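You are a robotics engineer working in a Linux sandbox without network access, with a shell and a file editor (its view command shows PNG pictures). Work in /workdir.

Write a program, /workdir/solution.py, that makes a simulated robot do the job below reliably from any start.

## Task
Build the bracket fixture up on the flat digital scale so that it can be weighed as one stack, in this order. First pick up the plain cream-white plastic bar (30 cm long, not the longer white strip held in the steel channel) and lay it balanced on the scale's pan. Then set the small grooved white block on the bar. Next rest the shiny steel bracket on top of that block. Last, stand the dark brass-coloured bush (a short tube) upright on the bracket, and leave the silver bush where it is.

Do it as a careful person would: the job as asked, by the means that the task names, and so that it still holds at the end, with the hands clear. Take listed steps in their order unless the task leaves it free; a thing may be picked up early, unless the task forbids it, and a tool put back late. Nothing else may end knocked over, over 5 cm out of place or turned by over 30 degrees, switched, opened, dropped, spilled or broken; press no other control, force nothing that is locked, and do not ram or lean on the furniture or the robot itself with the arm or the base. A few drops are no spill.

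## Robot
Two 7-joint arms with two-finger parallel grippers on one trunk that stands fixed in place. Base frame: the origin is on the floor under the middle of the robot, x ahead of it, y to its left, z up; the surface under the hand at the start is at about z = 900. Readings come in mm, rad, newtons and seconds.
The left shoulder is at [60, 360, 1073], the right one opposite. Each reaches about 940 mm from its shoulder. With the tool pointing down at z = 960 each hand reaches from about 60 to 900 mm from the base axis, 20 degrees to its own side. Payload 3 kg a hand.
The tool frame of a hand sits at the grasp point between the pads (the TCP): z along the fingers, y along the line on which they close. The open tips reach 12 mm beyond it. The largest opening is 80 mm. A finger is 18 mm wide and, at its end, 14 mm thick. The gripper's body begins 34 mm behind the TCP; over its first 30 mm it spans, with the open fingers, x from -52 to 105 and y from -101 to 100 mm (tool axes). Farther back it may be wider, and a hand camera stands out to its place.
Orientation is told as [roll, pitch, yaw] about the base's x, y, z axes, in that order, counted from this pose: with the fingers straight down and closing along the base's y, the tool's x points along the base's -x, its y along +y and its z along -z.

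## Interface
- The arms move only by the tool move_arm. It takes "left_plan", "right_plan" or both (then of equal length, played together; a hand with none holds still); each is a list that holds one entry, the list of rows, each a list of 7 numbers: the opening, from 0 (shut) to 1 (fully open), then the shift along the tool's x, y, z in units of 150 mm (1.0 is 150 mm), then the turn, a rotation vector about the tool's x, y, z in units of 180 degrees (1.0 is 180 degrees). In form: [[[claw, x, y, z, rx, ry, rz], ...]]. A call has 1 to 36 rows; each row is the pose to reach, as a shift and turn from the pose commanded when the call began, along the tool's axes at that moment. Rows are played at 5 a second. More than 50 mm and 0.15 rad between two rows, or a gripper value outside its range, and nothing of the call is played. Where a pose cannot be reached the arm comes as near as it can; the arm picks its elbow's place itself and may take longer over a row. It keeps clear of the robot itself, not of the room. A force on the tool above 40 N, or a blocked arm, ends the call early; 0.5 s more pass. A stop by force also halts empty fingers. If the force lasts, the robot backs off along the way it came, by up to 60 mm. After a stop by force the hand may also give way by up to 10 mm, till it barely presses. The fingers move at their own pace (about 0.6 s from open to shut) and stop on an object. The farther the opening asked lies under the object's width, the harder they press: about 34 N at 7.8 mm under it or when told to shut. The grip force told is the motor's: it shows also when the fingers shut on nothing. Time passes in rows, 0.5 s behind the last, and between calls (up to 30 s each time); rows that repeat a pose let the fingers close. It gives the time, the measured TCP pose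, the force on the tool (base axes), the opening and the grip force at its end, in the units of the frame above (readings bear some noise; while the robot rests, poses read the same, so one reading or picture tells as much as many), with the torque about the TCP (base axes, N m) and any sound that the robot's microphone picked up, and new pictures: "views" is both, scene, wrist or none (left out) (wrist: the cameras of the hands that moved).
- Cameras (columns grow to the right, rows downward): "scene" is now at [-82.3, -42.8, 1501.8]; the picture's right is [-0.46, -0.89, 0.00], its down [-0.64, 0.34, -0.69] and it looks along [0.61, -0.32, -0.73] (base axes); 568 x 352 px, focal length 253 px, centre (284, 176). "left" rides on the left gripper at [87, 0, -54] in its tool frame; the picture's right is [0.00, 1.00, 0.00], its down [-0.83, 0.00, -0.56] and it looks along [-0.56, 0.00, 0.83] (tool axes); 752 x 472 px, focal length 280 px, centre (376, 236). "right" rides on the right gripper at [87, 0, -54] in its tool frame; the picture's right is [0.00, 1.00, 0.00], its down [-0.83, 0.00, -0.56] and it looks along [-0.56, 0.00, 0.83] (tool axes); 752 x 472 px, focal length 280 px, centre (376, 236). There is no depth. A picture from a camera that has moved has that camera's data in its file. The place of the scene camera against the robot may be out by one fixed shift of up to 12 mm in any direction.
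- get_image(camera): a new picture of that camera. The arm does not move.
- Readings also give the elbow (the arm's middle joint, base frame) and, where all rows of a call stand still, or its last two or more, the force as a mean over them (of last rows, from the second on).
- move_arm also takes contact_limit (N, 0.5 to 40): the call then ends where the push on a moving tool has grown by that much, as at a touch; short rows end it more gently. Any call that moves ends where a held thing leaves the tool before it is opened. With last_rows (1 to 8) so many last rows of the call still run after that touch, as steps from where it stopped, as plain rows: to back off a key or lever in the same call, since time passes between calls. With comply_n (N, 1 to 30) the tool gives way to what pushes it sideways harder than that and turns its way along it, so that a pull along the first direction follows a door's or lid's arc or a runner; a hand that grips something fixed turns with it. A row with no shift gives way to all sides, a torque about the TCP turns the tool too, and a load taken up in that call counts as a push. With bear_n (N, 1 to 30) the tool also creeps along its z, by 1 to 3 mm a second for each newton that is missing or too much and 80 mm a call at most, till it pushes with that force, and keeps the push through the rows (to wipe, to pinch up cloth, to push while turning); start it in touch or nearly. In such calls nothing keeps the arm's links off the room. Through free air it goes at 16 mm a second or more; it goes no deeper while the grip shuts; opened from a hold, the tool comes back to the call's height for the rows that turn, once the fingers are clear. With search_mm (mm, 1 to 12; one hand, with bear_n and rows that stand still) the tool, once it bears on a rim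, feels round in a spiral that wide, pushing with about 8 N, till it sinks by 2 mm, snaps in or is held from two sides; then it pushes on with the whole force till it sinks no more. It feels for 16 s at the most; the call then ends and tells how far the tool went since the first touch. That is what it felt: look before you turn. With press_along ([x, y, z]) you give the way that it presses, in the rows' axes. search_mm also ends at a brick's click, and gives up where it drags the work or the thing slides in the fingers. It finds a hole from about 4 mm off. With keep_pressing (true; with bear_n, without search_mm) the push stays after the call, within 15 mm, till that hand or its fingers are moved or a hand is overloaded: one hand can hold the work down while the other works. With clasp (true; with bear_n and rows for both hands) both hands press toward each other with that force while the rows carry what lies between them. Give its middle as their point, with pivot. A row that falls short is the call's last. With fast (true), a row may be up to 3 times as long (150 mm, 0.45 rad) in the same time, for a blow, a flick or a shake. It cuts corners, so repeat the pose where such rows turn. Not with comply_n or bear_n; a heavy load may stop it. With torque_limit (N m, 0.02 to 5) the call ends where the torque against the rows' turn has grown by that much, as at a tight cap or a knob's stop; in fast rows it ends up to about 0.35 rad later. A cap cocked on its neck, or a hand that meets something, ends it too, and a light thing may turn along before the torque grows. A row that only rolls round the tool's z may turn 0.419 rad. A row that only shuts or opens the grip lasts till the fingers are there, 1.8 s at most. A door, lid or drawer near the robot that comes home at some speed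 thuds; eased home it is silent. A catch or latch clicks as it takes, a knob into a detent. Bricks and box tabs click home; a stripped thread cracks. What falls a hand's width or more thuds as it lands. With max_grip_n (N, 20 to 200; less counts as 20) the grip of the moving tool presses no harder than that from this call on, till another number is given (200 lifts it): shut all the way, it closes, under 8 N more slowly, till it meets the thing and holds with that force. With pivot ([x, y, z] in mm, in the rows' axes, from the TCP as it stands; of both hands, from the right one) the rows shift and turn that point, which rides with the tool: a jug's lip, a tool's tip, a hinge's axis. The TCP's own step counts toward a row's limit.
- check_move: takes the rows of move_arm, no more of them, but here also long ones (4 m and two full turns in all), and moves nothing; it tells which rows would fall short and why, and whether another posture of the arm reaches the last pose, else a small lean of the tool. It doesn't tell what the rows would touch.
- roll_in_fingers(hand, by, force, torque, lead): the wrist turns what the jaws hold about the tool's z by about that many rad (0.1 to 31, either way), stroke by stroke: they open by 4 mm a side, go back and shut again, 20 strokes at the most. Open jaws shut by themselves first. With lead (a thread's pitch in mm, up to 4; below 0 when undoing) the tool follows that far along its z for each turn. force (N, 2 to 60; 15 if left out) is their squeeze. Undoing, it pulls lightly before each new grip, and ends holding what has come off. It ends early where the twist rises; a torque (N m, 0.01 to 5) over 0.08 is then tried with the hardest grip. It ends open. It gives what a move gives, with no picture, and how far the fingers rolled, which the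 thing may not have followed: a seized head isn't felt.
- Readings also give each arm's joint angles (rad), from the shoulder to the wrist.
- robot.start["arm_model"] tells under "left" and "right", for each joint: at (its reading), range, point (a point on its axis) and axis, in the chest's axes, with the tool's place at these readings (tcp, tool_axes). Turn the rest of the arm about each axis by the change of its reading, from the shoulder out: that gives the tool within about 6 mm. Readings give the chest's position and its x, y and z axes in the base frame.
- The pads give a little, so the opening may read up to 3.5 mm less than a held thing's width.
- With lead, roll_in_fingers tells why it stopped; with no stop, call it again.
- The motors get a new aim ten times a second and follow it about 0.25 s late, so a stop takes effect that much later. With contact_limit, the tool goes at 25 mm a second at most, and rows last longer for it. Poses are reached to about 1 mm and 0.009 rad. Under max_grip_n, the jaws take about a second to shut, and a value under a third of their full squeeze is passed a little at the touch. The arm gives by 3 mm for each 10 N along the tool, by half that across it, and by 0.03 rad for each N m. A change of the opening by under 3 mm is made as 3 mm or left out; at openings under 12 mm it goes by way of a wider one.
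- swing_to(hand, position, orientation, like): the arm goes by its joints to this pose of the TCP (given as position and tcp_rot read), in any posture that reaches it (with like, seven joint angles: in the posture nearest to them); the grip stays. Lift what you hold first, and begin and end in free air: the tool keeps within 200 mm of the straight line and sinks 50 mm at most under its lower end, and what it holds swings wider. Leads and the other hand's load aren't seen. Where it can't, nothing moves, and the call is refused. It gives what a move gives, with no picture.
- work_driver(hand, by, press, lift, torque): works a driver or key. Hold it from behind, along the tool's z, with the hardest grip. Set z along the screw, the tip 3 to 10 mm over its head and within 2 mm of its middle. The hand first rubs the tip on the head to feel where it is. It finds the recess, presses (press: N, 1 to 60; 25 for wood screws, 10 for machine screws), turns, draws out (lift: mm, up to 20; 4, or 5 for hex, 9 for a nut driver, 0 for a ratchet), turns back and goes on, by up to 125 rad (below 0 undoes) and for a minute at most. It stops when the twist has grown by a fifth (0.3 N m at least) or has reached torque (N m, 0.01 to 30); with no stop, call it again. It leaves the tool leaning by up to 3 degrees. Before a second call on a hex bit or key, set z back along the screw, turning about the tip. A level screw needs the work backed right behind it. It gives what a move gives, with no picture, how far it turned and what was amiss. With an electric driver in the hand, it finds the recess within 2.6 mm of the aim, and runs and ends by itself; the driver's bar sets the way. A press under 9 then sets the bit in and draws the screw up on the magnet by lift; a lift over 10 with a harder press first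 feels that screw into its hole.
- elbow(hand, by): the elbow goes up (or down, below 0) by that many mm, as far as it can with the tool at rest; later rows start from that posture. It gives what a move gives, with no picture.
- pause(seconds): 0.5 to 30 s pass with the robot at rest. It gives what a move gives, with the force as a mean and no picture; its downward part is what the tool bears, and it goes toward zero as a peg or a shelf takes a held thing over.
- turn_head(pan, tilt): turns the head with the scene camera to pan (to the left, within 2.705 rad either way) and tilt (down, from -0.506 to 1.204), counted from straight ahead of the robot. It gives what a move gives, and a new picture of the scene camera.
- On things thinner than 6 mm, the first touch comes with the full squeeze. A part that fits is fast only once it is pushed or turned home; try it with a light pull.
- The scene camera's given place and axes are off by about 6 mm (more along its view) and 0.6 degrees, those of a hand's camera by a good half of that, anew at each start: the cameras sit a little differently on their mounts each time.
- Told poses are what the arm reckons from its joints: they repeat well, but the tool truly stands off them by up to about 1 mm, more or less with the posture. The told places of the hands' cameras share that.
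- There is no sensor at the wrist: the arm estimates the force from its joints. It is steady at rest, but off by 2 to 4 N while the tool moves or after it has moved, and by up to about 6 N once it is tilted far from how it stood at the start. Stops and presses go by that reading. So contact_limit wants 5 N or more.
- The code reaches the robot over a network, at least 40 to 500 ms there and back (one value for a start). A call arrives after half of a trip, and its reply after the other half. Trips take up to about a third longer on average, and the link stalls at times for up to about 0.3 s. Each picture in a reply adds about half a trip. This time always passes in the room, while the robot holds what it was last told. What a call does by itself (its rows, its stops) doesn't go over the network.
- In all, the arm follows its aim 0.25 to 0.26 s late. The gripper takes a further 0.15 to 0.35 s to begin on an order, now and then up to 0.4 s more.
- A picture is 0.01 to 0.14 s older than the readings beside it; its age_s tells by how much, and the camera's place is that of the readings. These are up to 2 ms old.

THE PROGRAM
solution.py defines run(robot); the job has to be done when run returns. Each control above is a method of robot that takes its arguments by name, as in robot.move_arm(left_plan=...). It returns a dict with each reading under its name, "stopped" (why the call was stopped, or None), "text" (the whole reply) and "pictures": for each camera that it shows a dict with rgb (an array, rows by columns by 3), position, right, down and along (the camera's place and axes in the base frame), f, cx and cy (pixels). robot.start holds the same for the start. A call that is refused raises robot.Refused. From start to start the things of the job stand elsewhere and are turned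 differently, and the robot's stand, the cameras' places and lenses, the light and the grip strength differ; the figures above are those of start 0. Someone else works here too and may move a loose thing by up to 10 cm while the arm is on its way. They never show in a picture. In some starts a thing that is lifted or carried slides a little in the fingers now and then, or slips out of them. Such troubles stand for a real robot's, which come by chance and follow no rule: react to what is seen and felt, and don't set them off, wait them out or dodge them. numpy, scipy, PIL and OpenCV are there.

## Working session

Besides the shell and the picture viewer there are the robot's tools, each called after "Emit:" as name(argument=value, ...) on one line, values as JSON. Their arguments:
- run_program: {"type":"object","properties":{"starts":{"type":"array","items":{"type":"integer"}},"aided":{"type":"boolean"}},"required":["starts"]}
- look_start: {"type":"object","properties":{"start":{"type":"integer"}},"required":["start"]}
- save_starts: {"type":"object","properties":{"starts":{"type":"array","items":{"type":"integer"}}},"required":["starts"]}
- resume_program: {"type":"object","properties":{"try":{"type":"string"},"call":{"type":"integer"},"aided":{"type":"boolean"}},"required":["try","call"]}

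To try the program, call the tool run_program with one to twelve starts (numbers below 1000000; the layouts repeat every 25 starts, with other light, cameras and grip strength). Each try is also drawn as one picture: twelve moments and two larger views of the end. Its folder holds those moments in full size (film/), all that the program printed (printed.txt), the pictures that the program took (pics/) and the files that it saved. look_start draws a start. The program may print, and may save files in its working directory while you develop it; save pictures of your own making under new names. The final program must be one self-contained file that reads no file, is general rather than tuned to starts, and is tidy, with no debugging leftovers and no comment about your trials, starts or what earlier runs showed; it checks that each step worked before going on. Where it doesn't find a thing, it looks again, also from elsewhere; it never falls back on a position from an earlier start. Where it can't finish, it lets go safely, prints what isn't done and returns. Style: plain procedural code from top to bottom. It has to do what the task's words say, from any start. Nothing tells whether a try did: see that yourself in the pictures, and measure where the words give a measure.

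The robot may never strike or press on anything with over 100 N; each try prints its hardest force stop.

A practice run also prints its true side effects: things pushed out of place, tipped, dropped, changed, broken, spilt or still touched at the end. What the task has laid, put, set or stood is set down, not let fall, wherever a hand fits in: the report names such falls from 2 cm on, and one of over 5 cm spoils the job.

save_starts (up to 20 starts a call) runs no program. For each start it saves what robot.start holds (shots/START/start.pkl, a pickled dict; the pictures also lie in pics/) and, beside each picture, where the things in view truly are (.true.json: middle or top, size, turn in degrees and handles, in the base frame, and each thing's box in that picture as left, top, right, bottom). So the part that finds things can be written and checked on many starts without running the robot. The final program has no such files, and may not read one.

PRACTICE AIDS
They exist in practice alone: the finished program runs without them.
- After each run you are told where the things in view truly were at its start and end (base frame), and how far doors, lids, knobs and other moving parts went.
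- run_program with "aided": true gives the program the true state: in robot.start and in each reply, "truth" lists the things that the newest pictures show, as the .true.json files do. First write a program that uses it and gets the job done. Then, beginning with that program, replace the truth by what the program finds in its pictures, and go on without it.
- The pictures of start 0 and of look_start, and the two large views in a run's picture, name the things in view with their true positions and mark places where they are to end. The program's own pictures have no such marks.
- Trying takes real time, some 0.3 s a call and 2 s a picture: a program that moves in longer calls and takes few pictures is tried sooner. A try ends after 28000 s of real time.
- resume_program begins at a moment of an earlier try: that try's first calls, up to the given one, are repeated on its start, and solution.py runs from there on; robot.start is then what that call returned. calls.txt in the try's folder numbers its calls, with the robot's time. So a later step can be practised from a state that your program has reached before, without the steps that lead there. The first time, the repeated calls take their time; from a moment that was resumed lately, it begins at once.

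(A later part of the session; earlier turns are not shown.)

View /workdir/runs/018_start11/film.png

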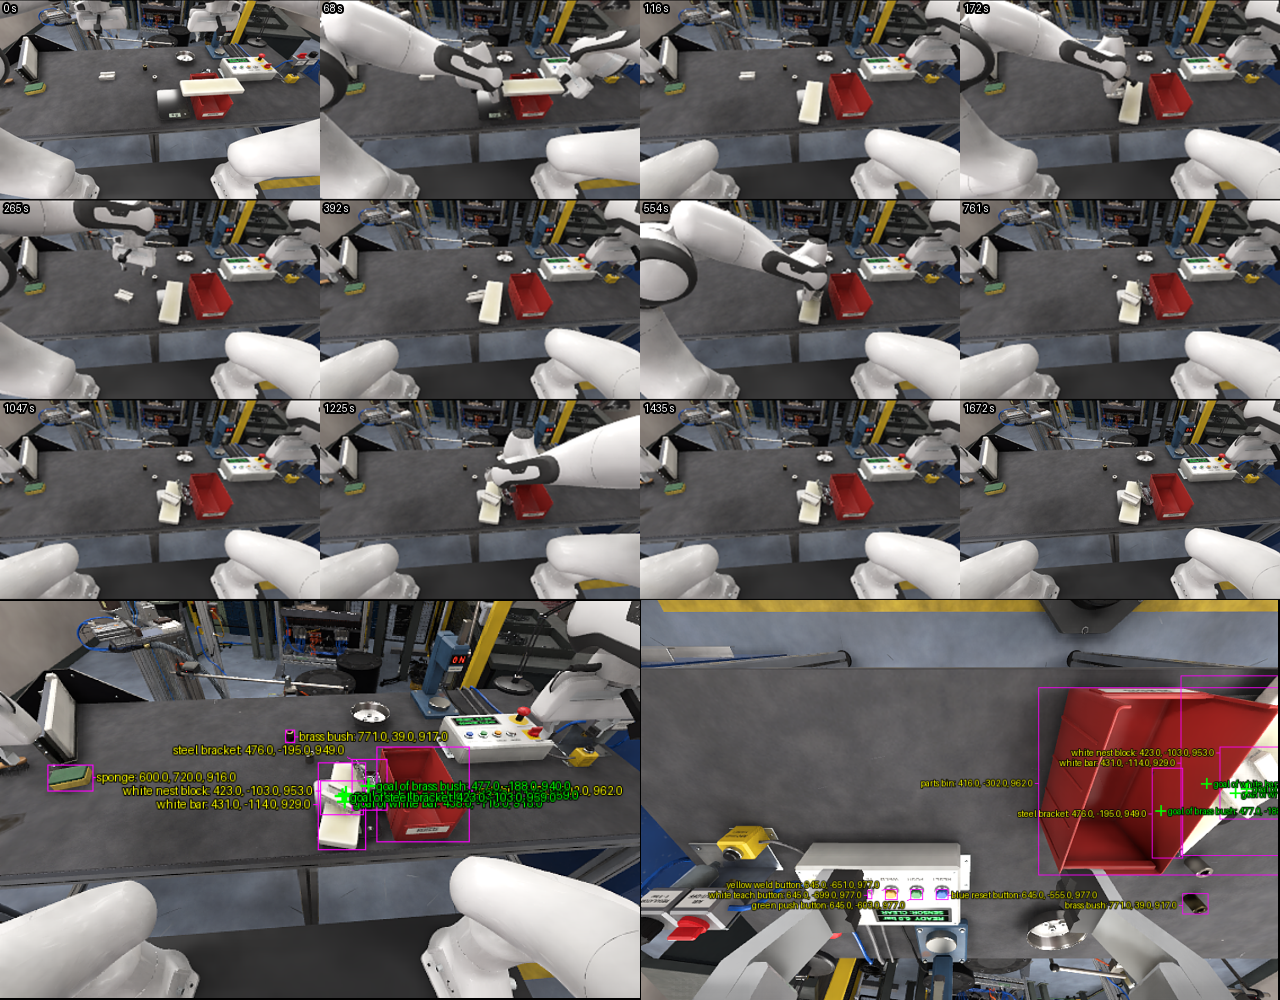

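```bash
cd /workdir && wc -l dev/p1.py dev/p2.py dev/p3.py && cat dev/build.sh && cat dev/p1.py
```

```text
  344 dev/p1.py
  250 dev/p2.py
  585 dev/p3.py
 1179 total
#!/bin/sh
cd /workdir
if [ "$1" = final ]; then cat dev/p1.py dev/p2.py dev/p3.py > solution.py
elif [ "$1" = chaos ]; then cat dev/p1.py dev/p2.py dev/p3.py dev/harness.py dev/chaos.py | sed 's/for _ in range(60):/for _ in range(75):/' > solution.py
else cat dev/p1.py dev/p2.py dev/p3.py dev/harness.py > solution.py; fi
python3 -m py_compile solution.py; rm -rf __pycache__
"""Stack the bar, the grooved block, the bracket and the brass bush on the scale.

Lengths are in mm and angles in rad. A pose is a 4 x 4 matrix in the base frame.
A thing's own frame has its origin in the middle of its underside and x along its length.
"""
import cv2
import numpy as np
from scipy import ndimage
from scipy.spatial.transform import Rotation

HANDS = ("left", "right")
STACK = ("scale", "bar", "block", "bracket", "bush")
BENCH = 900.0
UP = np.array([0.0, 0.0, 1.0])
DOWN = np.diag([-1.0, 1.0, -1.0, 1.0])
RANDOM = np.random.default_rng(0)


class Trouble(Exception):
    """A step didn't work."""


# ---------------------------------------------------------------- geometry

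def frames(numbers):
    """Poses from rows of x, y, z, yaw, roll and pitch."""
    numbers = np.array(numbers, float)
    poses = np.tile(np.eye(4), (len(numbers), 1, 1))
    poses[:, :3, :3] = Rotation.from_euler("ZXY", numbers[:, 3:]).as_matrix()
    poses[:, :3, 3] = numbers[:, :3]
    return poses


def frame(position=(0, 0, 0), yaw=0.0, roll=0.0, pitch=0.0):
    return frames([[*position, yaw, roll, pitch]])[0]


def raised(pose, height):
    return frame((0, 0, height)) @ pose


def apply(pose, points):
    """Points (n, 3) moved by a pose or by a stack of poses."""
    return np.asarray(points, float) @ np.swapaxes(pose[..., :3, :3], -1, -2) + pose[..., None, :3, 3]


def inverse(pose):
    return np.linalg.inv(pose)


def wrap(angle):
    return (angle + np.pi) % (2 * np.pi) - np.pi


def heading(pose):
    return np.arctan2(-pose[..., 0, 1], pose[..., 1, 1])


def tilt(pose):
    return np.arccos(np.clip(pose[..., 2, 2], -1, 1))


def length(vectors):
    return np.linalg.norm(vectors, axis=-1)


def unit(vectors):
    return vectors / (length(vectors)[..., None] + 1e-9)


def ramp(values, low, high):
    return np.clip((values - low) / (high - low), 0, 1)


def beyond(values, limit):
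    return np.maximum(values - limit, 0)


def grid(xs, ys, zs):
    return np.stack(np.meshgrid(xs, ys, zs, indexing="ij"), -1).reshape(-1, 3).astype(float)


def rectangle(x0, x1, y0, y1, z):
    return [(x0, y0, z), (x1, y0, z), (x1, y1, z), (x0, y1, z), (x0, y0, z)]


def sides(half_x, half_y, corner, z):
    """The four straight sides of a rectangle with round corners."""
    a, b = half_x - corner, half_y - corner
    return [[(-a, s * half_y, z), (a, s * half_y, z)] for s in (-1, 1)] + \
           [[(s * half_x, -b, z), (s * half_x, b, z)] for s in (-1, 1)]


def circle(x, y, z, radius, count=20):
    turn = np.linspace(0, 2 * np.pi, count + 1)
    return np.stack([x + radius * np.cos(turn), y + radius * np.sin(turn), np.full(count + 1, z)], 1)


# ---------------------------------------------------------------- what the things look like

def shape(size, lines, spacing, cue=None, inside=(), outside=(), turn=np.pi, needs=(0.25, 0.3)):
    """A thing's box, points along its edges, and points where its cue should and shouldn't show.

    turn: how far it is worth turning either way in a search. needs: the least edge and cue scores of a find.
    """
    points, tangents = [], []
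    for line in lines:
        line = np.array(line, float)
        run = np.r_[0, np.cumsum(length(np.diff(line, axis=0)))]
        count = max(1, round(run[-1] / spacing))
        at = (np.arange(count) + 0.5) * run[-1] / count
        points.append(np.stack([np.interp(at, run, line[:, k]) for k in range(3)], 1))
        tangents.append(unit(np.diff(line, axis=0))[np.searchsorted(run, at) - 1])
    marks = np.array([*inside, *outside], float).reshape(-1, 3)
    weights = np.array([1 / len(inside) for _ in inside] + [-1 / len(outside) for _ in outside])
    return {"size": np.array(size, float), "corners": grid((-0.5, 0.5), (-0.5, 0.5), (0, 1)) * size,
            "points": np.vstack(points), "tangents": np.vstack(tangents),
            "cue": cue, "marks": marks, "weights": weights, "turn": turn, "needs": needs}


FINGER_EDGES = [[(10.5, 64.75, -29), (10.5, 64.78, -23.64), (9, 55.29, -6.61)],
                [(9, 53.9, -6.61), (9, 53.68, 8.78), (9, 40, 8.79)],
                [(9, 48.62, 8.38), (9, 48.73, -6.38)],
                [(9, 47.67, -6.53), (-9, 47.54, -6.69), (-10, 55.82, -21.72)]]
FINGERS = shape((18, 130, 46), [np.array(line) * (1, s, 1) for line in FINGER_EDGES for s in (-1, 1)], 2.5)

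BRACKET_EDGES = [
    [(-79, 23, 25), (-71, 27.5, 26), (-49, 27.5, 27), (-45, 25, 24), (-40, 27.7, 18), (-18, 27.7, 18),
     (-12, 25, 18), (-8, 28, 19), (0, 32.7, 30), (9, 32.7, 33.5), (19, 32.7, 30), (27, 32.7, 23),
     (30, 32.5, 21), (36, 27, 21), (47, 23.5, 20.5), (55, 25.5, 21), (60, 29.5, 23), (77, 29.7, 23)],
    [(-78, -23.5, 25), (-68, -26.5, 25.5), (-52, -26.5, 26), (-47, -24.5, 26), (-42, -26, 23),
     (-34, -21.5, 18), (-26, -18.5, 18.5), (-20, -19.5, 19), (-13, -18.5, 19), (-6, -22.5, 20),
     (1, -31, 27), (6, -29.5, 27), (12, -31.5, 27), (30, -31.5, 27), (35, -29.5, 27), (40, -31, 26)],
    [(40, -29, 2), (49, -12, 2), (83, 11, 2), (83, 25, 2)],
    [(-83.5, 19, 1), (-83.5, -16, 1), (-75, -22, 2), (-60, -24, 2), (-45, -22, 2), (-25, -15, 2),
     (-14, -15, 2), (0, -27, 2), (38, -28.5, 2)],
    circle(15, 0, 1.5, 5)]
BUSH_ARCH = [(14.5 * np.cos(a), 15 + 14.5 * np.sin(a)) for a in np.linspace(0, np.pi, 9)]
GROOVE = [(13, 60), (13, 42), (1.5, 42), (1.5, 18), (13, 18), (13, 0)]
BUSH_TOP = [circle(0, 0, 34.5, 14.7), circle(0, 0, 34.5, 8.2)]
BUSH_MARKS = circle(0, 0, 35, 11.5, 12)[1:], circle(0, 0, 17, 30, 12)[1:]

SHAPES = {
    "bar": shape((300, 99, 22), sides(149, 48.5, 8, 21), 10, "white",
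                 grid(np.linspace(-140, 140, 8), (-40, 0, 40), [22]),
                 [*grid(np.linspace(-140, 140, 8), (-70, 70), [22]), *grid((-172, 172), (-35, 0, 35), [22])],
                 np.pi / 2),
    "bin": shape((240, 152, 125), [[(-75, s * 73, 125), (115, s * 73, 125)] for s in (-1, 1)]
                 + [[(x, -70, 125), (x, 70, 125)] for x in (108, 117)], 10, "red",
                 grid((-70, 60, 85, 105), (-60, 0, 60), [125]),
                 [*grid([140], (-50, 0, 50), [125]), *grid((-70, 60, 100), (-100, 100), [125])], np.pi / 3),
    "scale": shape((220, 170, 18), sides(110, 85, 18, 18) + 3 * [rectangle(-100, -74, -31, 31, 18)], 10, "white",
                   grid((-96, -78), (-26, -18, 18, 26), [18]),
                   [*grid((-105, -66), (-25, 0, 25), [18]), *grid([-87], (-40, 40, 65), [18])], np.pi / 3, (0.3, -1)),
    "block": shape((100, 60, 26), [rectangle(-49.7, 49.7, s * 12.3, s * 29.7, 25.5) for s in (-1, 1)], 5, "white",
                   grid((-42, -14, 14, 42), (-21, 21), [26]),
                   [*grid((-40, 0, 40), (-48, 48), [26]), *grid((-68, 68), (-20, 20), [26])], np.pi / 2),
    "bush": shape((30, 30, 35), BUSH_TOP, 3.5, "brass", *BUSH_MARKS, 0.0, (0.25, 0.18)),
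    "silver bush": shape((30, 30, 35), BUSH_TOP, 3.5, "odd", *BUSH_MARKS, 0.0),
    "bracket": shape((167, 66, 34), BRACKET_EDGES, 4, "busy",
                     [*BRACKET_EDGES[0], *BRACKET_EDGES[1]],
                     [*grid((-70, -25, 20, 65), (-60, 60), [10]), *grid((-110, 110), (-15, 15), [10])],
                     needs=(0.2, 0.15)),
}
TOPPLED = {
    "bush": shape((35, 30, 30), [[(x, y, z) for y, z in BUSH_ARCH] for x in (-17.2, 17.2)]
                  + [[(-16, y, 15), (16, y, 15)] for y in (-15, 15)], 3.5, "brass",
                  [(x, y, z) for x in (-13, 0, 13) for y, z in BUSH_ARCH[2:7]],
                  circle(0, 0, 15, 32, 12)[1:], np.pi / 2, (0.22, 0.4)),
    "block": shape((100, 26, 60), [rectangle(-49.7, 49.7, -12.7, 12.7, 59.5)]
                   + [[(x, y, z) for y, z in GROOVE] for x in (-50, 50)]
                   + [[(-48, 13, z), (48, 13, z)] for z in (18, 42)], 5, "white",
                   grid((-42, -14, 14, 42), (-7, 7), [60]),
                   [*grid((-40, 0, 40), (-50, 50), [60]), *grid((-75, 75), (-7, 7), [60])]),
}
PAN = frame((18, 0, 18))
TARE_KEY = (-86, -55, 18)
BUSH_SEAT = frame((10, 0, 2))


# ---------------------------------------------------------------- pictures

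def slopes(grey):
    return [cv2.Sobel(grey, cv2.CV_32F, dx, 1 - dx, scale=1 / 8) for dx in (1, 0)]


def edge_field(grey):
    """Edge strength (0 to 1) times the cosine and sine of twice the edge normal's angle."""
    gx, gy = slopes(grey)
    gain = 1 / (gx * gx + gy * gy + 0.025 ** 2)
    return np.dstack([(gx * gx - gy * gy) * gain, 2 * gx * gy * gain])


def blur(image, width):
    return cv2.GaussianBlur(image, (0, 0), width)


def make_view(picture, tool, opening, lens):
    """A hand camera's picture with its corrected pose, its edges, its cues and what the fingers leave free."""
    camera = np.eye(4)
    camera[:3] = np.column_stack([picture[key] for key in ("right", "down", "along", "position")])
    camera[:3, 3] += tool[:3, :3] @ lens["shift"]
    rgb = blur(picture["rgb"].astype(np.float32), 0.7) / lens["bench"].astype(np.float32)
    light = rgb.mean(2)
    grey = np.sqrt(light)
    tint = blur(rgb, 1.0) / (light[..., None] + 0.15)
    red, green, blue = np.moveaxis(tint, 2, 0)
    busy = ramp(blur(np.hypot(*slopes(grey)), 2.5), 0.015, 0.035)
    view = {"camera": camera, "tool": tool, "f": picture["f"], "centre": np.array([picture["cx"], picture["cy"]]) - 0.5,
            "rgb": rgb, "grey": grey, "busy": busy, "free": np.ones(grey.shape, np.float32),
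            "edges": [blur(edge_field(grey), width) * gain for width, gain in ((3.5, 2.0), (1.2, 1.0))],
            "white": ramp(light, 1.35, 1.8) * ramp(np.abs(red - blue), 0.5, 0.3),
            "red": ramp(red - green, 0.3, 0.6) * ramp(green - blue, 0.4, 0.2),
            "brass": ramp(red - blue, 0.13, 0.27) * ramp(np.abs(red - green - 0.16), 0.18, 0.12),
            "odd": np.maximum.reduce([busy, ramp(np.abs(np.log(light + 0.001)), 0.45, 0.65),
                                      ramp(np.ptp(tint, axis=2), 0.15, 0.25)])}
    view["free"][-14:] = 0
    y = opening / 2
    for side in (-1, 1):
        for part in (grid((-10, 10), (y - 3, y + 15), (-8, 10)),
                     np.vstack([grid((-10, 10), (y + 6, y + 16), [-6]), grid((-11, 12), (y + 4, y + 27), (-22, -36))])):
            view = hide(view, apply(tool, part * (1, side, 1)))
    return view


def project(view, points):
    local = (points - view["camera"][:3, 3]) @ view["camera"][:3, :3]
    pixels = view["centre"] + view["f"] * local[..., :2] / np.maximum(local[..., 2:], 1.0)
    return np.clip(pixels, -5000, 5000).astype(np.float32)


def hide(view, corners):
    """The view without what lies behind the hull of some corners."""
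    hull = cv2.convexHull(np.round(project(view, corners)).astype(np.int32))
    return {**view, "free": cv2.fillConvexPoly(view["free"].copy(), hull, 0)}


def sample(image, pixels):
    return cv2.remap(image, pixels, None, cv2.INTER_LINEAR, borderMode=cv2.BORDER_CONSTANT)


def match(views, form, poses, sharp=True):
    """How well a shape shows at each of some poses: by its edges, and by its cue."""
    points, ahead, marks = (apply(poses, p) for p in (form["points"], form["points"] + form["tangents"], form["marks"]))
    edge, edge_seen = np.zeros(len(poses)), np.zeros(points.shape[:2])
    cue, cue_seen = np.zeros((2, len(poses), 2))
    within_and_without = beyond(np.outer(form["weights"], (1, -1)), 0)
    for view in views:
        pixels = project(view, points)
        free = sample(view["free"], pixels)
        if not free.any():
            continue
        dx, dy = np.moveaxis(unit(project(view, ahead) - pixels), 2, 0)
        field = sample(view["edges"][sharp], pixels)
        edge += np.mean(free * (field[..., 0] * (dy * dy - dx * dx) - field[..., 1] * 2 * dx * dy), 1)
        edge_seen += free
        if form["cue"]:
            pixels = project(view, marks)
            free = sample(view["free"], pixels)
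            cue += (free * sample(view[form["cue"]], pixels)) @ within_and_without
            cue_seen += free @ within_and_without
    covered = ramp(np.minimum(edge_seen, 1).mean(1), 0.15, 0.45)
    return covered * edge / (edge_seen.mean(1) + 0.3), (cue / (cue_seen + 0.3)) @ (1, -1)


def refine(views, form, guess, spread, axes=np.eye(3), trust=0.0):
    """The best pose near a guess, with its scores.

    spread: how far it may be shifted along and turned about the axes. trust: what each mm off the guess costs.
    """
    pose, pivot = guess, np.array([0, 0, form["size"][2] / 2])
    for step, scale in enumerate(np.geomspace(1, 0.02, 16)):
        change = RANDOM.normal(size=(160, 6)) * spread * scale
        change[0] = 0
        poses = np.tile(pose, (len(change), 1, 1))
        poses[:, :3, :3] = Rotation.from_rotvec(change[:, 3:] @ axes.T).as_matrix() @ pose[:3, :3]
        poses[:, :3, 3] += change[:, :3] @ axes.T + pose[:3, :3] @ pivot - poses[:, :3, :3] @ pivot
        edge, cue = match(views, form, poses, sharp=step >= 4)
        away = length(apply(poses - guess, form["corners"])).mean(1)
        best = np.argmax(edge + (0 if trust else 0.4) * cue - trust * away)
        pose = poses[best]
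    return pose, edge[best], cue[best]


def from_above(views, key, xs, ys, z):
    """Each view's layer `key` laid on the level plane at z, and where the view covers that plane."""
    plane = grid(xs, ys, [z]).reshape(len(xs), len(ys), 3)
    for view in views:
        pixels = project(view, plane)
        yield sample(view[key], pixels), cv2.erode(sample(view["free"], pixels), np.ones((3, 3)))


def search(views, form, area, level, count=3):
    """The likeliest places of a shape that stands at height `level` within area (x0, x1, y0, y1)."""
    cell = 3.0 if form["size"][0] > 50 else 2.0
    everything = np.vstack([form["points"], form["marks"]])
    reach = int(length(everything[:, :2]).max() / cell) + 2
    xs, ys = (np.arange(low - reach * cell, high + reach * cell, cell) for low, high in (area[:2], area[2:]))
    heights = np.round(everything[:, 2] / 7)
    layers = {}
    for key in np.unique(heights):
        z = level + everything[heights == key, 2].mean()
        total, seen = np.zeros((len(xs), len(ys), 3), np.float32), 0.5
        for grey, free in from_above(views, "grey", xs, ys, z):
            total[..., :2] += edge_field(grey * 0.7) * free[..., None]
            seen = seen + free
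        if form["cue"]:
            total[..., 2] = sum(cue * free for cue, free in from_above(views, form["cue"], xs, ys, z))
        layers[key] = blur(total / seen[..., None], 0.8)
    yaws = np.linspace(-form["turn"], form["turn"], max(1, int(form["turn"] * reach / 1.1)), endpoint=False)
    scores = []
    for yaw in yaws:
        turn = frame(yaw=yaw)
        dx, dy = unit(apply(turn, form["tangents"])[:, :2]).T
        weights = np.zeros((len(everything), 3))
        weights[:len(dx), :2] = np.stack([dx * dx - dy * dy, -2 * dx * dy], 1) / len(dx)
        weights[len(dx):, 2] = 0.4 * form["weights"]
        cells = np.round(apply(turn, everything)[:, :2] / cell).astype(int) + reach
        score = 0
        for key, layer in layers.items():
            stamp = np.zeros((2 * reach + 1, 2 * reach + 1, 3), np.float32)
            np.add.at(stamp, tuple(cells[heights == key].T), weights[heights == key])
            score = score + cv2.matchTemplate(layer, stamp, cv2.TM_CCORR)
        scores.append(score)
    scores = np.array(scores)
    peaks = np.argwhere(scores == ndimage.maximum_filter(scores, (max(1, len(yaws) // 4), 11, 11), mode="wrap"))
    peaks = peaks[np.argsort(-scores[tuple(peaks.T)])[:count]]
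    return [frame((xs[i + reach], ys[j + reach], level), yaws[k]) for k, i, j in peaks]


def calibrate(shots):
    """A hand camera's bench colour, and its shift on its mount, from where its open fingers show."""
    lens = {"shift": np.zeros(3), "bench": np.full(3, 90.0)}
    views = [make_view(picture, tool, 80, lens) for picture, tool in shots]
    colours = np.vstack([colour[free > 0.5] for colour, free in
                         from_above(views, "rgb", np.arange(400, 850, 10), np.arange(-300, 600, 10), BENCH)])
    lens["bench"] = lens["bench"] * np.median(colours, 0)
    for view in views:
        view["camera"] = inverse(view["tool"]) @ view["camera"]
        view["free"][:] = 1
    guesses = frames(np.pad(grid(*[np.arange(-13.5, 14, 1.5)] * 3), ((0, 0), (0, 3))))
    guess = guesses[np.argmax(match(views, FINGERS, guesses, sharp=False)[0])]
    lens["shift"] = -refine(views, FINGERS, guess, [1.5, 1.5, 1.5, 0, 0, 0])[0][:3, 3]
    return lens
```

```bash
cd /workdir && cat dev/p2.py
```

```text
# ---------------------------------------------------------------- the room

MAP_X, MAP_Y = np.arange(150, 1150, 5.0), np.arange(-800, 900, 5.0)
WHOLE_BENCH = (250, 1000, -560, 650)


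def corners(job, name):
    return apply(job["things"][name], job["forms"][name]["corners"])


def hide_things(job, views, names):
    for name in names:
        if name in job["things"]:
            views = [hide(view, corners(job, name)) for view in views]
    return views


def beside_thing(job, name, points):
    """How far points lie outside a thing's outline, seen from above (below 0: inside)."""
    level = frame(yaw=-heading(job["things"][name]))
    box, local = apply(level, corners(job, name))[:, :2], apply(level, points)[..., :2]
    outside = np.maximum(box.min(0) - local, local - box.max(0))
    return length(beyond(outside, 0)) + np.minimum(outside.max(-1), 0)


def map_clutter(job, views):
    """Heights of and distances to whatever else stands on the bench. Long things are taken to be tall."""
    layers = list(from_above(views, "odd", MAP_X, MAP_Y, BENCH + 5))
    seen = sum(free for _, free in layers)
    odd = sum(layer * free for layer, free in layers) / (seen + 0.001)
    patches = ndimage.label((odd < 0.2) & (seen > 0.5))[0]
    bare = patches == 1 + np.argmax(np.bincount(patches.ravel())[1:])
    outline = cv2.boxPoints(cv2.minAreaRect(cv2.findNonZero(bare.astype(np.uint8))))
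    bench = cv2.fillConvexPoly(np.zeros(odd.shape, np.uint8), outline.astype(np.int32), 1)
    taken = ndimage.binary_erosion(bench, iterations=5) & (odd > 0.65)
    for name in job["things"]:
        taken &= beside_thing(job, name, grid(MAP_X, MAP_Y, [0])).reshape(odd.shape) > 16
    blobs = ndimage.label(ndimage.binary_fill_holes(taken))[0]
    spans = [0] + [5 * max(blobs[box].shape) for box in ndimage.find_objects(blobs)]
    tall = np.array(spans)[blobs] > 260
    solid = ndimage.binary_erosion(blobs, iterations=2)
    return [(BENCH + height, 5 * ndimage.distance_transform_edt(~part) - 5)
            for height, part in ((45, solid & ~tall), (130, solid & tall)) if part.any()]


def surroundings(job, points, skip=(), floor=BENCH):
    """For each obstacle that rises over the floor: how far the points are beside it, and above its top."""
    cells = [(points[..., 0] - MAP_X[0]) / 5, (points[..., 1] - MAP_Y[0]) / 5]
    found = [(ndimage.map_coordinates(distance, cells, order=1, mode="nearest"), points[..., 2] - top)
             for top, distance in job["clutter"] if top > floor + 3]
    for name in job["things"]:
        top = corners(job, name)[:, 2].max()
        if name not in skip and top > floor + 3:
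            found.append((beside_thing(job, name, points), points[..., 2] - top))
    return np.swapaxes(np.reshape(found, (len(found), 2, *points.shape[:-1])), 0, 1)


def clearance(job, points, skip=(), floor=BENCH):
    """The least gap between each set of points and an obstacle (below 0: inside one). Heights are surer and count double."""
    beside, above = surroundings(job, points, skip, floor)
    gaps = np.hypot(beyond(beside, 0), 2 * beyond(above, 0)) + np.minimum(np.maximum(beside, above), 0)
    return gaps.min(axis=(0, -1), initial=200)


def tightness(gap):
    return (beyond(-gap, -22) / 7) ** 2 + 12 * ramp(gap, 5, 0)


# ---------------------------------------------------------------- the arms

SIDE = {"left": 1, "right": -1}
SHOULDER = {hand: np.array([60, 360 * SIDE[hand], 1073.0]) for hand in HANDS}
UPPER_ARM, FOREARM = 326.6, 392.8
EASY_POSTURE = [-0.5, -0.8, 0.0, 2.4, 0.0, 1.6, -0.5]
PALM_BOXES = np.array([[(-22, -101, -105), (22, 101, -34)], [(46, -16, -74), (106, 16, -35)],
                       [(-52, -16, -88), (-22, 16, -42)]])
PALM = np.vstack([*(grid(*(np.linspace(a, b, int((b - a) / 22) + 2) for a, b in box.T[:2]), box[:, 2]) for box in PALM_BOXES),
                  circle(0, 0, -110, 46, 8), circle(0, 0, -180, 46, 8), circle(0, 0, -250, 46, 8)])


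def hand_points(opening):
    y = opening / 2
    finger = np.vstack([grid((-9, 9), (y, y + 14), (12, -6)), grid((-11, 11), [y + 25], [-23])])
    return np.vstack([finger, finger * (1, -1, 1), PALM])


def arm_state(hand, tools):
    """For tool poses: the wrist's distance from the shoulder, its twist, and points under the forearm."""
    axis = tools[..., :3, 2]
    flange, elbow = tools[..., :3, 3] - 207 * axis, SHOULDER[hand]
    for _ in range(2):
        out = unit(np.cross(axis, np.cross(flange - elbow, axis)))
        wrist = flange - 88 * out
        stretch, along = length(wrist - SHOULDER[hand]), unit(wrist - SHOULDER[hand])
        to_elbow = (UPPER_ARM ** 2 - FOREARM ** 2 + stretch ** 2) / (2 * stretch)
        bend = 0.6 * np.sqrt(beyond(UPPER_ARM ** 2, to_elbow ** 2))
        elbow = SHOULDER[hand] + along * to_elbow[..., None] + unit(UP - along * along[..., 2:]) * bend[..., None]
    forearm = np.stack([wrist + share * (elbow - wrist) - 62 * UP for share in np.linspace(0, 1, 7)], -2)
    twist = SIDE[hand] * np.pi / 4 - np.arctan2(np.sum(out * tools[..., :3, 1], -1), -np.sum(out * tools[..., :3, 0], -1))
    return stretch, wrap(twist), forearm


def strain(hand, tools):
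    """A cost that grows as tool poses come near the ends of the arm's reach and of the wrist's twist."""
    stretch, twist, _ = arm_state(hand, tools)
    return ((beyond(stretch, 640) / 28) ** 2 + beyond(stretch, 712) * 4 + (beyond(-stretch, -300) / 25) ** 2
            + (beyond(np.abs(twist), 2.45) / 0.13) ** 2)


def outline(hand, tools, body):
    return np.concatenate([apply(tools, body), arm_state(hand, tools)[2]], -2)


def pose_cost(job, hand, tools, opening, skip=(), floor=BENCH):
    points = outline(hand, tools, hand_points(opening))
    return (tightness(clearance(job, points, skip, floor)) + strain(hand, tools)
            + 10 * beyond(floor + 1, points[..., 2].min(-1)))


def pose_numbers(hand, tool):
    """A tool pose as x, y, z, yaw, roll and pitch, with the yaw counted the way the wrist can turn."""
    yaw, roll, pitch = Rotation.from_matrix((tool @ DOWN)[:3, :3]).as_euler("ZXY")
    out = tool[:3, 3] - 207 * tool[:3, 2] - SHOULDER[hand]
    about = np.arctan2(out[1], out[0]) - SIDE[hand] * np.pi / 4 + arm_state(hand, tool)[1]
    return np.r_[tool[:3, 3], about + wrap(yaw - about), roll, pitch]


def subdivide(knots, step):
    """Rows of pose numbers through some knots, at most a step apart."""
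    rows = [knots[0]]
    for a, b in zip(knots, knots[1:]):
        count = int(np.ceil(max(length(b[:3] - a[:3]) / step, np.abs(b[3:] - a[3:]).sum() / 0.13) - 0.001))
        rows.extend(np.linspace(a, b, count + 1)[1:])
    return np.array(rows)


def line(hand, tools, step):
    return frames(subdivide([pose_numbers(hand, tool) for tool in tools], step)) @ DOWN


def route(job, hand, start, end, body, margin, skip=(), step=40):
    """A short, low path on which the points of `body` pass over every obstacle by a margin."""
    first, last = pose_numbers(hand, start), pose_numbers(hand, end)
    across = np.cross(unit(last[:3] - first[:3]), UP)
    options = []
    for share, aside in [(0.5, 0)] + [(s, a) for s in (0.25, 0.5, 0.75) for a in (-180, -90, 90, 180)]:
        via = first + share * (last - first) + np.r_[aside * across, 0, 0, 0]
        rows = subdivide([first, via, last], 20)
        rows[:, 2] = min(first[2], last[2])
        beside, above = surroundings(job, outline(hand, frames(rows) @ DOWN, body), skip)
        lift = np.where(beside < margin, margin - above, 0).max(axis=(0, -1), initial=0)
        lift[[0, -1]] = np.maximum(lift[[0, -1]], [first[2] - rows[0, 2], last[2] - rows[0, 2]])
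        lift = ndimage.maximum_filter1d(lift, 3)
        apart = np.abs(np.subtract.outer(np.arange(len(rows)), np.arange(len(rows))))
        rows[:, 2] += np.max(lift - 15 * apart, 1)
        cost = (length(np.diff(rows[:, :3], axis=0)).sum() + 0.5 * np.sum(rows[:, 2] - rows[:, 2].min())
                + 30 * strain(hand, frames(rows) @ DOWN).max())
        options.append((cost, rows))
    rows = min(options, key=lambda option: option[0])[1]
    return frames(subdivide([first, *rows[:-1:max(1, step // 20)], rows[-1], last], step)) @ DOWN


# ---------------------------------------------------------------- moving and looking

def tool_of(job, hand):
    tool = np.eye(4)
    tool[:3, :3] = Rotation.from_euler("xyz", job["reply"][hand + "_tcp_rot"]).as_matrix()
    tool[:3, 3] = job["reply"][hand + "_position"]
    return tool @ DOWN


def plans_for(job, paths):
    """The robot's rows for paths that each begin with the pose that the hand stands at."""
    plans = {}
    for hand, path in paths.items():
        steps = inverse(path[0]) @ np.array(path[1:])
        plans[hand + "_plan"] = [np.column_stack([
            np.full(len(steps), job["opening"][hand] / 80), steps[:, :3, 3] / 150,
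            Rotation.from_matrix(steps[:, :3, :3]).as_rotvec() / np.pi]).tolist()]
    return plans


def reachable(job, paths):
    count = max(len(path) for path in paths.values())
    samples = {hand: np.array(path)[np.linspace(0, len(path) - 1, min(count, 36)).round().astype(int)]
               for hand, path in paths.items()}
    return "fall short" not in job["robot"].check_move(**plans_for(job, samples))["text"]


def play(job, paths, **options):
    """Moves the hands along their paths. Returns True if a touch that was asked for stopped them."""
    count = max(len(path) for path in paths.values()) + 1
    paths = {hand: [*path, *[path[-1]] * (count - len(path))] for hand, path in paths.items()}
    for at in range(0, count - 1, 22):
        part = {hand: path[at:at + 23] for hand, path in paths.items()}
        job["reply"] = job["robot"].move_arm(**plans_for(job, part), views="none", **options)
        stopped = job["reply"]["stopped"]
        if stopped and "as much as was asked" in stopped:
            return True
        if stopped:
            raise Trouble(stopped)
        if any(length(tool_of(job, hand)[:3, 3] - path[-1][:3, 3]) > 10 for hand, path in part.items()):
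            raise Trouble("a hand fell short of its aim")
    return False


def move(job, hand, *tools, step=25, **options):
    return play(job, {hand: line(hand, [tool_of(job, hand), *tools], step)}, **options)


def free_path(job, hand, tool):
    return route(job, hand, tool_of(job, hand), tool, hand_points(job["opening"][hand]), 45)


def backed_off(tool, distance):
    return tool @ frame((0, 0, -distance))


def set_opening(job, hands, opening):
    job["opening"].update(dict.fromkeys(hands, opening))
    play(job, {hand: [tool_of(job, hand)] * 3 for hand in hands})


def park(job):
    """Takes the hands aside, and sets right an elbow that has wandered."""
    rests = {hand: frame((330, 520 * SIDE[hand], 1200)) for hand in HANDS}
    paths = {hand: free_path(job, hand, rest @ DOWN) for hand, rest in rests.items()
             if length(tool_of(job, hand)[:3, 3] - rest[:3, 3]) > 20}
    if paths:
        play(job, paths)
    for hand, rest in rests.items():
        if abs(job["reply"][hand + "_joint angles"][2]) > 0.25:
            job["reply"] = job["robot"].swing_to(hand=hand, position=rest[:3, 3].tolist(), orientation=[0, 0, 0],
                                                 like=EASY_POSTURE)


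def snap(job, hand):
    """A picture of a hand's camera at rest, with the tool's pose."""
    return job["robot"].get_image(camera=hand)["pictures"][hand], tool_of(job, hand)


def look(job, hand):
    return make_view(*snap(job, hand), job["reply"][hand + "_grip_width"], job["lens"][hand])


def camera_at(position, outward):
    """The tool pose that puts its camera at a position, tipped outward from straight down."""
    return frame(position, pitch=np.radians(34 - outward)) @ DOWN @ frame((-87, 0, 54))
```

```bash
cd /workdir && sed -n 1,300p dev/p3.py
```

```text
# ---------------------------------------------------------------- finding the things

SURVEY = [(((370, 480, 1330), 22), ((480, 60, 1260), 34)),
          (((510, 300, 1260), 34), ((510, -280, 1260), 34)),
          (((480, -60, 1260), 34), ((370, -440, 1330), 22)),
          (((330, 200, 1330), 15), ((330, -200, 1330), 15))]


def support_of(name):
    return STACK[STACK.index(name) - 1]


def seat(job, name):
    """The place on its support where a thing belongs."""
    support = support_of(name)
    offset = {"scale": PAN, "bracket": BUSH_SEAT}.get(support, frame((0, 0, SHAPES[support]["size"][2])))
    return job["things"][support] @ offset


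def stands_level(job, name):
    return job["forms"][name] is SHAPES[name] and tilt(job["things"][name]) < 0.12


def in_place(job, name):
    if name not in job["things"] or name == "scale":
        return name in job["things"]
    if not in_place(job, support_of(name)) or not stands_level(job, name) or name in job["dropped"]:
        return False
    offset = seat(job, name)[:3, 3] - job["things"][name][:3, 3]
    return length(offset[:2]) < (32 if name == "bar" else 18) and abs(offset[2]) < 6


def resting_places(job, name):
    """The heights that a thing may rest at, each with what bears it there."""
    places = [(BENCH, None)]
    if name == "bar":
        places.append((BENCH + SHAPES["bin"]["size"][2], None))
    if name in STACK:
        places += [(seat(job, upper)[2, 3], lower) for lower, upper in zip(STACK, STACK[1:STACK.index(name) + 1])
                   if lower in job["things"]]
    return places


def level_guesses(job, name, form, views, area):
    for level, bearer in resting_places(job, name):
        within = area
        if bearer:
            low, high = corners(job, bearer).min(0), corners(job, bearer).max(0)
            within = (max(area[0], low[0]), min(area[1], high[0]), max(area[2], low[1]), min(area[3], high[1]))
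        if min(within[1] - within[0], within[3] - within[2]) > 10:
            yield from (guess for guess in search(views, form, within, level)
                        if not bearer or beside_thing(job, bearer, guess[None, :3, 3])[0] < 0)


def level_fits(views, form, guesses):
    return [(*refine(views, form, guess, (3, 3, 0, 0, 0, 0.04 if form["turn"] else 0)), form) for guess in guesses]


def leaning_fits(job, views, form, last):
    """Fits of a thing that fell from its last pose: many poses are let down onto what is there, and the best bred."""
    underside = grid(np.linspace(-0.45, 0.45, 7), (-0.42, 0, 0.42), [0]) * form["size"]
    numbers = np.r_[last[:2, 3], 0, heading(last), 0, 0] + RANDOM.uniform(-1, 1, (30000, 6)) * (100, 100, 8, 0.9, 0.7, 0.6)
    for scale in np.geomspace(1, 0.3, 6):
        poses = frames(numbers)
        points = apply(poses, underside)
        beside, above = surroundings(job, points, ["bin"])
        gaps = np.minimum(np.where(beside < -4, above, np.inf).min(0, initial=np.inf), points[..., 2] - BENCH)
        poses[:, 2, 3] += numbers[:, 2] - gaps.min(1)
        edge, cue = match(views, form, poses, sharp=False)
        best = np.argsort(-edge - 0.4 * cue)[:250]
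        changes = RANDOM.normal(size=(15, len(best), 6)) * (9, 9, 5, 0.13, 0.16, 0.12) * scale
        numbers = np.vstack([numbers[best], *(numbers[best] + changes)])
    guesses = []
    for pose in poses[best]:
        if all(length(apply(pose - other, form["corners"])).mean() > 10 for other in guesses):
            guesses.append(pose)
    fits = [refine(views, form, guess, (4, 4, 4, 0.08, 0.08, 0.08)) for guess in guesses[:6]]
    return [(pose, edge - 0.06, cue, form) for pose, edge, cue in fits]


def note_best(job, name, fits):
    """Notes the best of some fits as a thing's place, and returns whether any was good enough."""
    white_on_white = name == "block" and in_place(job, "bar")
    fits = [(edge + 0.4 * cue, pose, form) for pose, edge, cue, form in fits
            if edge > form["needs"][0] and cue > form["needs"][1] - 0.3 * white_on_white]
    if fits:
        _, job["things"][name], job["forms"][name] = max(fits, key=lambda fit: fit[0])
        job["lost"].pop(name, None)
    return bool(fits)


def find(job, name, views, area):
    """Looks for a thing within an area. One that has been lost may also have toppled, or lean on something."""
    lost, fits = name in job["lost"], []
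    for form in [SHAPES[name], TOPPLED[name]] if lost and name in TOPPLED else [SHAPES[name]]:
        fits += level_fits(views, form, level_guesses(job, name, form, views, area))
    if lost and name in ("block", "bracket"):
        fits += leaning_fits(job, views, SHAPES[name], job["lost"][name])
    return note_best(job, name, fits)


def around(pose, radius):
    x, y = pose[:2, 3]
    return x - radius, x + radius, y - radius, y + radius


def lose(job, name):
    job["lost"][name] = job["things"].pop(name)


def confirm(job, name, views, tolerance=np.inf):
    """Finds a thing again, as it lay before, and returns by how much it is out of that place."""
    before, form = job["things"][name], job["forms"][name]
    guesses = [before, *search(views, form, around(before, 130), before[2, 3])] if stands_level(job, name) else [before]
    if note_best(job, name, level_fits(views, form, guesses)):
        turn = wrap(heading(job["things"][name]) - heading(before))
        if form["turn"] == 0 or (form["turn"] == np.pi / 2 and abs(turn) > np.pi / 2):
            job["things"][name] = job["things"][name] @ frame(yaw=np.pi if form["turn"] else -turn)
        moved = length(corners(job, name) - apply(before, form["corners"])).max()
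        if moved < tolerance:
            return moved
    lose(job, name)
    raise Trouble(f"the {name} isn't where it was")


def survey(job):
    """Looks the bench over with both hands, from other places each time, and finds what isn't known yet."""
    shift = np.array([(0, 0, 0), (40, 50, -30), (-40, -50, 20)][job["surveys"] % 3])
    job["surveys"] += 1
    set_opening(job, HANDS, 80)
    shots = {hand: [] for hand in HANDS}
    for places in SURVEY:
        play(job, {hand: line(hand, [tool_of(job, hand), camera_at(position + shift, outward)], 45)
                   for hand, (position, outward) in zip(HANDS, places)})
        for hand in HANDS:
            shots[hand].append(snap(job, hand))
    job["lens"] = job["lens"] or {hand: calibrate(shots[hand]) for hand in HANDS}
    views = [make_view(picture, tool, 80, job["lens"][hand]) for hand in HANDS for picture, tool in shots[hand]]
    for name in SHAPES:
        if name not in job["things"]:
            find(job, name, views, WHOLE_BENCH)
        if name != "scale" and not (name in STACK and in_place(job, name)):
            views = hide_things(job, views, [name])
    job["clutter"] = map_clutter(job, views)


def close_views(job, pose):
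    """Three views of a place from the nearer hand."""
    hand = "left" if pose[1, 3] > 0 else "right"
    out = pose[:2, 3] - SHOULDER[hand][:2]
    set_opening(job, [hand], 80)
    views = []
    for aside, back in ((-90, 60), (90, 60), (0, 150)):
        back = max(back, length(out) - 620)
        above = frame((*pose[:2, 3], 1200), np.arctan2(out[1], out[0]))
        tool = above @ camera_at((-back, aside, 0), min(34, np.degrees(back / 280)))
        play(job, {hand: free_path(job, hand, tool)})
        views.append(look(job, hand))
    return views


def look_for(job, name):
    """Looks for a small thing near where it was lost and, if that fails or keeps misleading, all over the bench."""
    job["searches"] += 1
    last = job["lost"].get(name) if name in PINCHES else None
    if last is None or job["searches"] % 5 == 0 or not find(job, name, close_views(job, last), around(last, 220)):
        park(job)
        survey(job)
    if name not in job["things"]:
        raise Trouble(f"the {name} isn't to be seen")


def review(job):
    """Finds the stack's things again, from the top down, as far as they show."""
    stacked = [name for name in STACK[1:] if in_place(job, name)]
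    views = hide_things(job, close_views(job, seat(job, "bar")), set(job["things"]) - {"scale", *stacked}) if stacked else []
    for name in reversed(stacked):
        points = apply(job["things"][name][None], SHAPES[name]["points"])
        if np.mean([sample(view["free"], project(view, points)) for view in views]) > 0.5:
            confirm(job, name, views)
        views = hide_things(job, views, [name])
    job["stirred"] = False


# ---------------------------------------------------------------- the bar, too wide to grip

BAR_OPENING = 52
BAR_LEAN = np.radians(22)
BAR_UNDERSIDE = grid(np.linspace(-150, 150, 21), np.linspace(-50, 50, 7), [0])


def cradle(bars, hand, spin, gap=0):
    """The tool pose whose slanted fingers reach under one end of the bar; the two hands make a V."""
    end = frame(yaw=np.pi * (hand == "left")) @ frame((-147 - gap, 0, 0), pitch=-BAR_LEAN)
    return bars @ end @ DOWN @ frame((9, 0, 6), yaw=spin)


def cradle_paths(bars, spins, gaps=0):
    gaps = np.broadcast_to(gaps, len(bars))
    return {hand: [cradle(bar, hand, spins[hand], gap) for bar, gap in zip(bars, gaps)] for hand in HANDS}


def bar_path(start, end, step=25):
    """Poses of the bar from one to another, starting and ending gently."""
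    first = np.r_[start[:3, 3], heading(start), 0, 0]
    change = np.r_[end[:3, 3] - start[:3, 3], wrap(heading(end) - heading(start)), 0, 0]
    count = 4 + int((length(change[:3]) + 250 * abs(change[3])) / step)
    return frames(first + np.outer(1 - np.cos(np.linspace(0, np.pi, count)), change) / 2)


def bar_goals(job, start, spin_choices):
    """Places for the bar on the pan and the hands' spins for each, the roomiest first."""
    pan = seat(job, "bar")
    shifts = [shift for shift in grid(*[np.arange(-16, 17, 8)] * 2, [0]) if length(shift) < 20]
    turns = np.radians(np.arange(-97.5, 98, 7.5))
    numbers = np.array([[*(pan[:3, 3] + shift), np.pi / 2 + turn, 0, 0] for turn in turns for shift in shifts])
    goals = frames(numbers)
    key = np.abs(apply(inverse(goals), apply(job["things"]["scale"], [TARE_KEY]))[:, 0, :2]) - (150, 50)
    cost = (2 * tightness(clearance(job, apply(goals, BAR_UNDERSIDE), ["bar"], pan[2, 3])) + 2 * tightness(key.max(1) - 6)
            + (length(numbers[:, :3] - pan[:3, 3]) / 9) ** 2 + np.abs(wrap(numbers[:, 3] - heading(start))))
    first = np.r_[start[:3, 3], heading(start), 0, 0]
    on_the_way = np.array([frames(first + share * (numbers - first)) for share in np.linspace(0, 1, 8)])
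    on_the_way[..., 2, 3] = start[2, 3]
    spins = {}
    for hand in HANDS:
        costs = [sum(pose_cost(job, hand, cradle(raised(goals, 8), hand, spin, gap), BAR_OPENING, ["bar"])
                     for gap in (3, 16)) / 2 + strain(hand, cradle(on_the_way, hand, spin)).max(0)
                 for spin in spin_choices[hand]]
        spins[hand] = np.array(spin_choices[hand])[np.argmin(costs, 0)]
        cost += np.min(costs, 0)
    order = np.argsort(cost)
    order = order[np.sort(np.unique(numbers[order, 3], return_index=True)[1])]
    return [(cost[k], goals[k], {hand: spins[hand][k] for hand in HANDS}) for k in order[:12]]


def choose_bar_goal(job, start, spin_choices):
    """The roomiest goal that both arms can really reach, and a little more."""
    for cost, goal, spins in bar_goals(job, start, spin_choices):
        above = raised(goal, start[2, 3] - goal[2, 3])
        past = goal @ frame((0, 0, 5), 0.05 * wrap(heading(goal) - heading(start)))
        bars = [*bar_path(start, above, 40), *bar_path(above, past, 60), past, raised(past, 60)]
        paths = cradle_paths(bars, spins, [0] * (len(bars) - 2) + [22, 22])
        lead_in = {hand: line(hand, [tool_of(job, hand), paths[hand][0]], 45) for hand in HANDS}
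        count = max(len(path) for path in lead_in.values())
        if reachable(job, {hand: [*lead_in[hand], *[paths[hand][0]] * (count - len(lead_in[hand])), *paths[hand]]
                           for hand in HANDS}):
            return {"goal": goal, "spins": spins, "cost": cost}
    raise Trouble("the hands can't take the bar to the pan")


def carry_bar(job, end, step=18, **options):
    """Moves the cradle; the bar's pose is noted as it goes."""
    try:
        return play(job, cradle_paths(bar_path(job["things"]["bar"], end, step), job["cradle"]), **options)
    finally:
        left, right = (tool_of(job, hand) @ inverse(cradle(np.eye(4), hand, job["cradle"][hand])) for hand in HANDS)
        job["things"]["bar"] = frame((left[:3, 3] + right[:3, 3]) / 2, heading(left))


def carry_bar_over(job, place, height):
    carry_bar(job, raised(place, height - place[2, 3]))


def leave_bar(job):
    """Draws the hands apart, so that the bar settles, and lifts them away."""
    play(job, cradle_paths([job["things"]["bar"]] * 14, job["cradle"], np.linspace(0, 4.3, 14) ** 2))
    job["cradle"] = None
    play(job, {hand: line(hand, [tool_of(job, hand), raised(tool_of(job, hand), 120)], 20) for hand in HANDS})


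def lay_bar(job):
    if job["things"]["bar"][1, 0] < 0:
        job["things"]["bar"] = job["things"]["bar"] @ frame(yaw=np.pi)
    job["opening"].update(dict.fromkeys(HANDS, BAR_OPENING))
    start, either = raised(job["things"]["bar"], 55), dict.fromkeys(HANDS, (0, np.pi))
    plan = choose_bar_goal(job, start, either)
    if make_room(job, "bar", plan, lambda trial: choose_bar_goal(trial, start, either)):
        return
    spins = plan["spins"]
    if plan["cost"] > 45:
        raise Trouble("there is no room for the bar on the pan")

    play(job, {hand: free_path(job, hand, cradle(raised(job["things"]["bar"], 110), hand, spins[hand], 21))
               for hand in HANDS})
    confirm(job, "bar", [look(job, hand) for hand in HANDS], 20)

    bar, kept = job["things"]["bar"], {hand: [spins[hand]] for hand in HANDS}
    goal = choose_bar_goal(job, raised(bar, 55), kept)["goal"]
    under = raised(bar, max(-11, BENCH + 26 - bar[2, 3]))
    if play(job, {hand: line(hand, [tool_of(job, hand), cradle(raised(bar, 60), hand, spins[hand], 21),
                                    cradle(under, hand, spins[hand], 21)], 8) for hand in HANDS}, contact_limit=10):
        raise Trouble("a hand met something beside the bar")
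    play(job, cradle_paths([under] * 6, spins, np.linspace(21, 0, 6)))
    job["cradle"], job["things"]["bar"], job["bar's rest"] = spins, under, bar
    carry_bar(job, raised(bar, 55), 10)
    if sum(job["reply"][hand + "_force"][2] for hand in HANDS) > -0.5:
        raise Trouble("the hands don't bear the bar")
```

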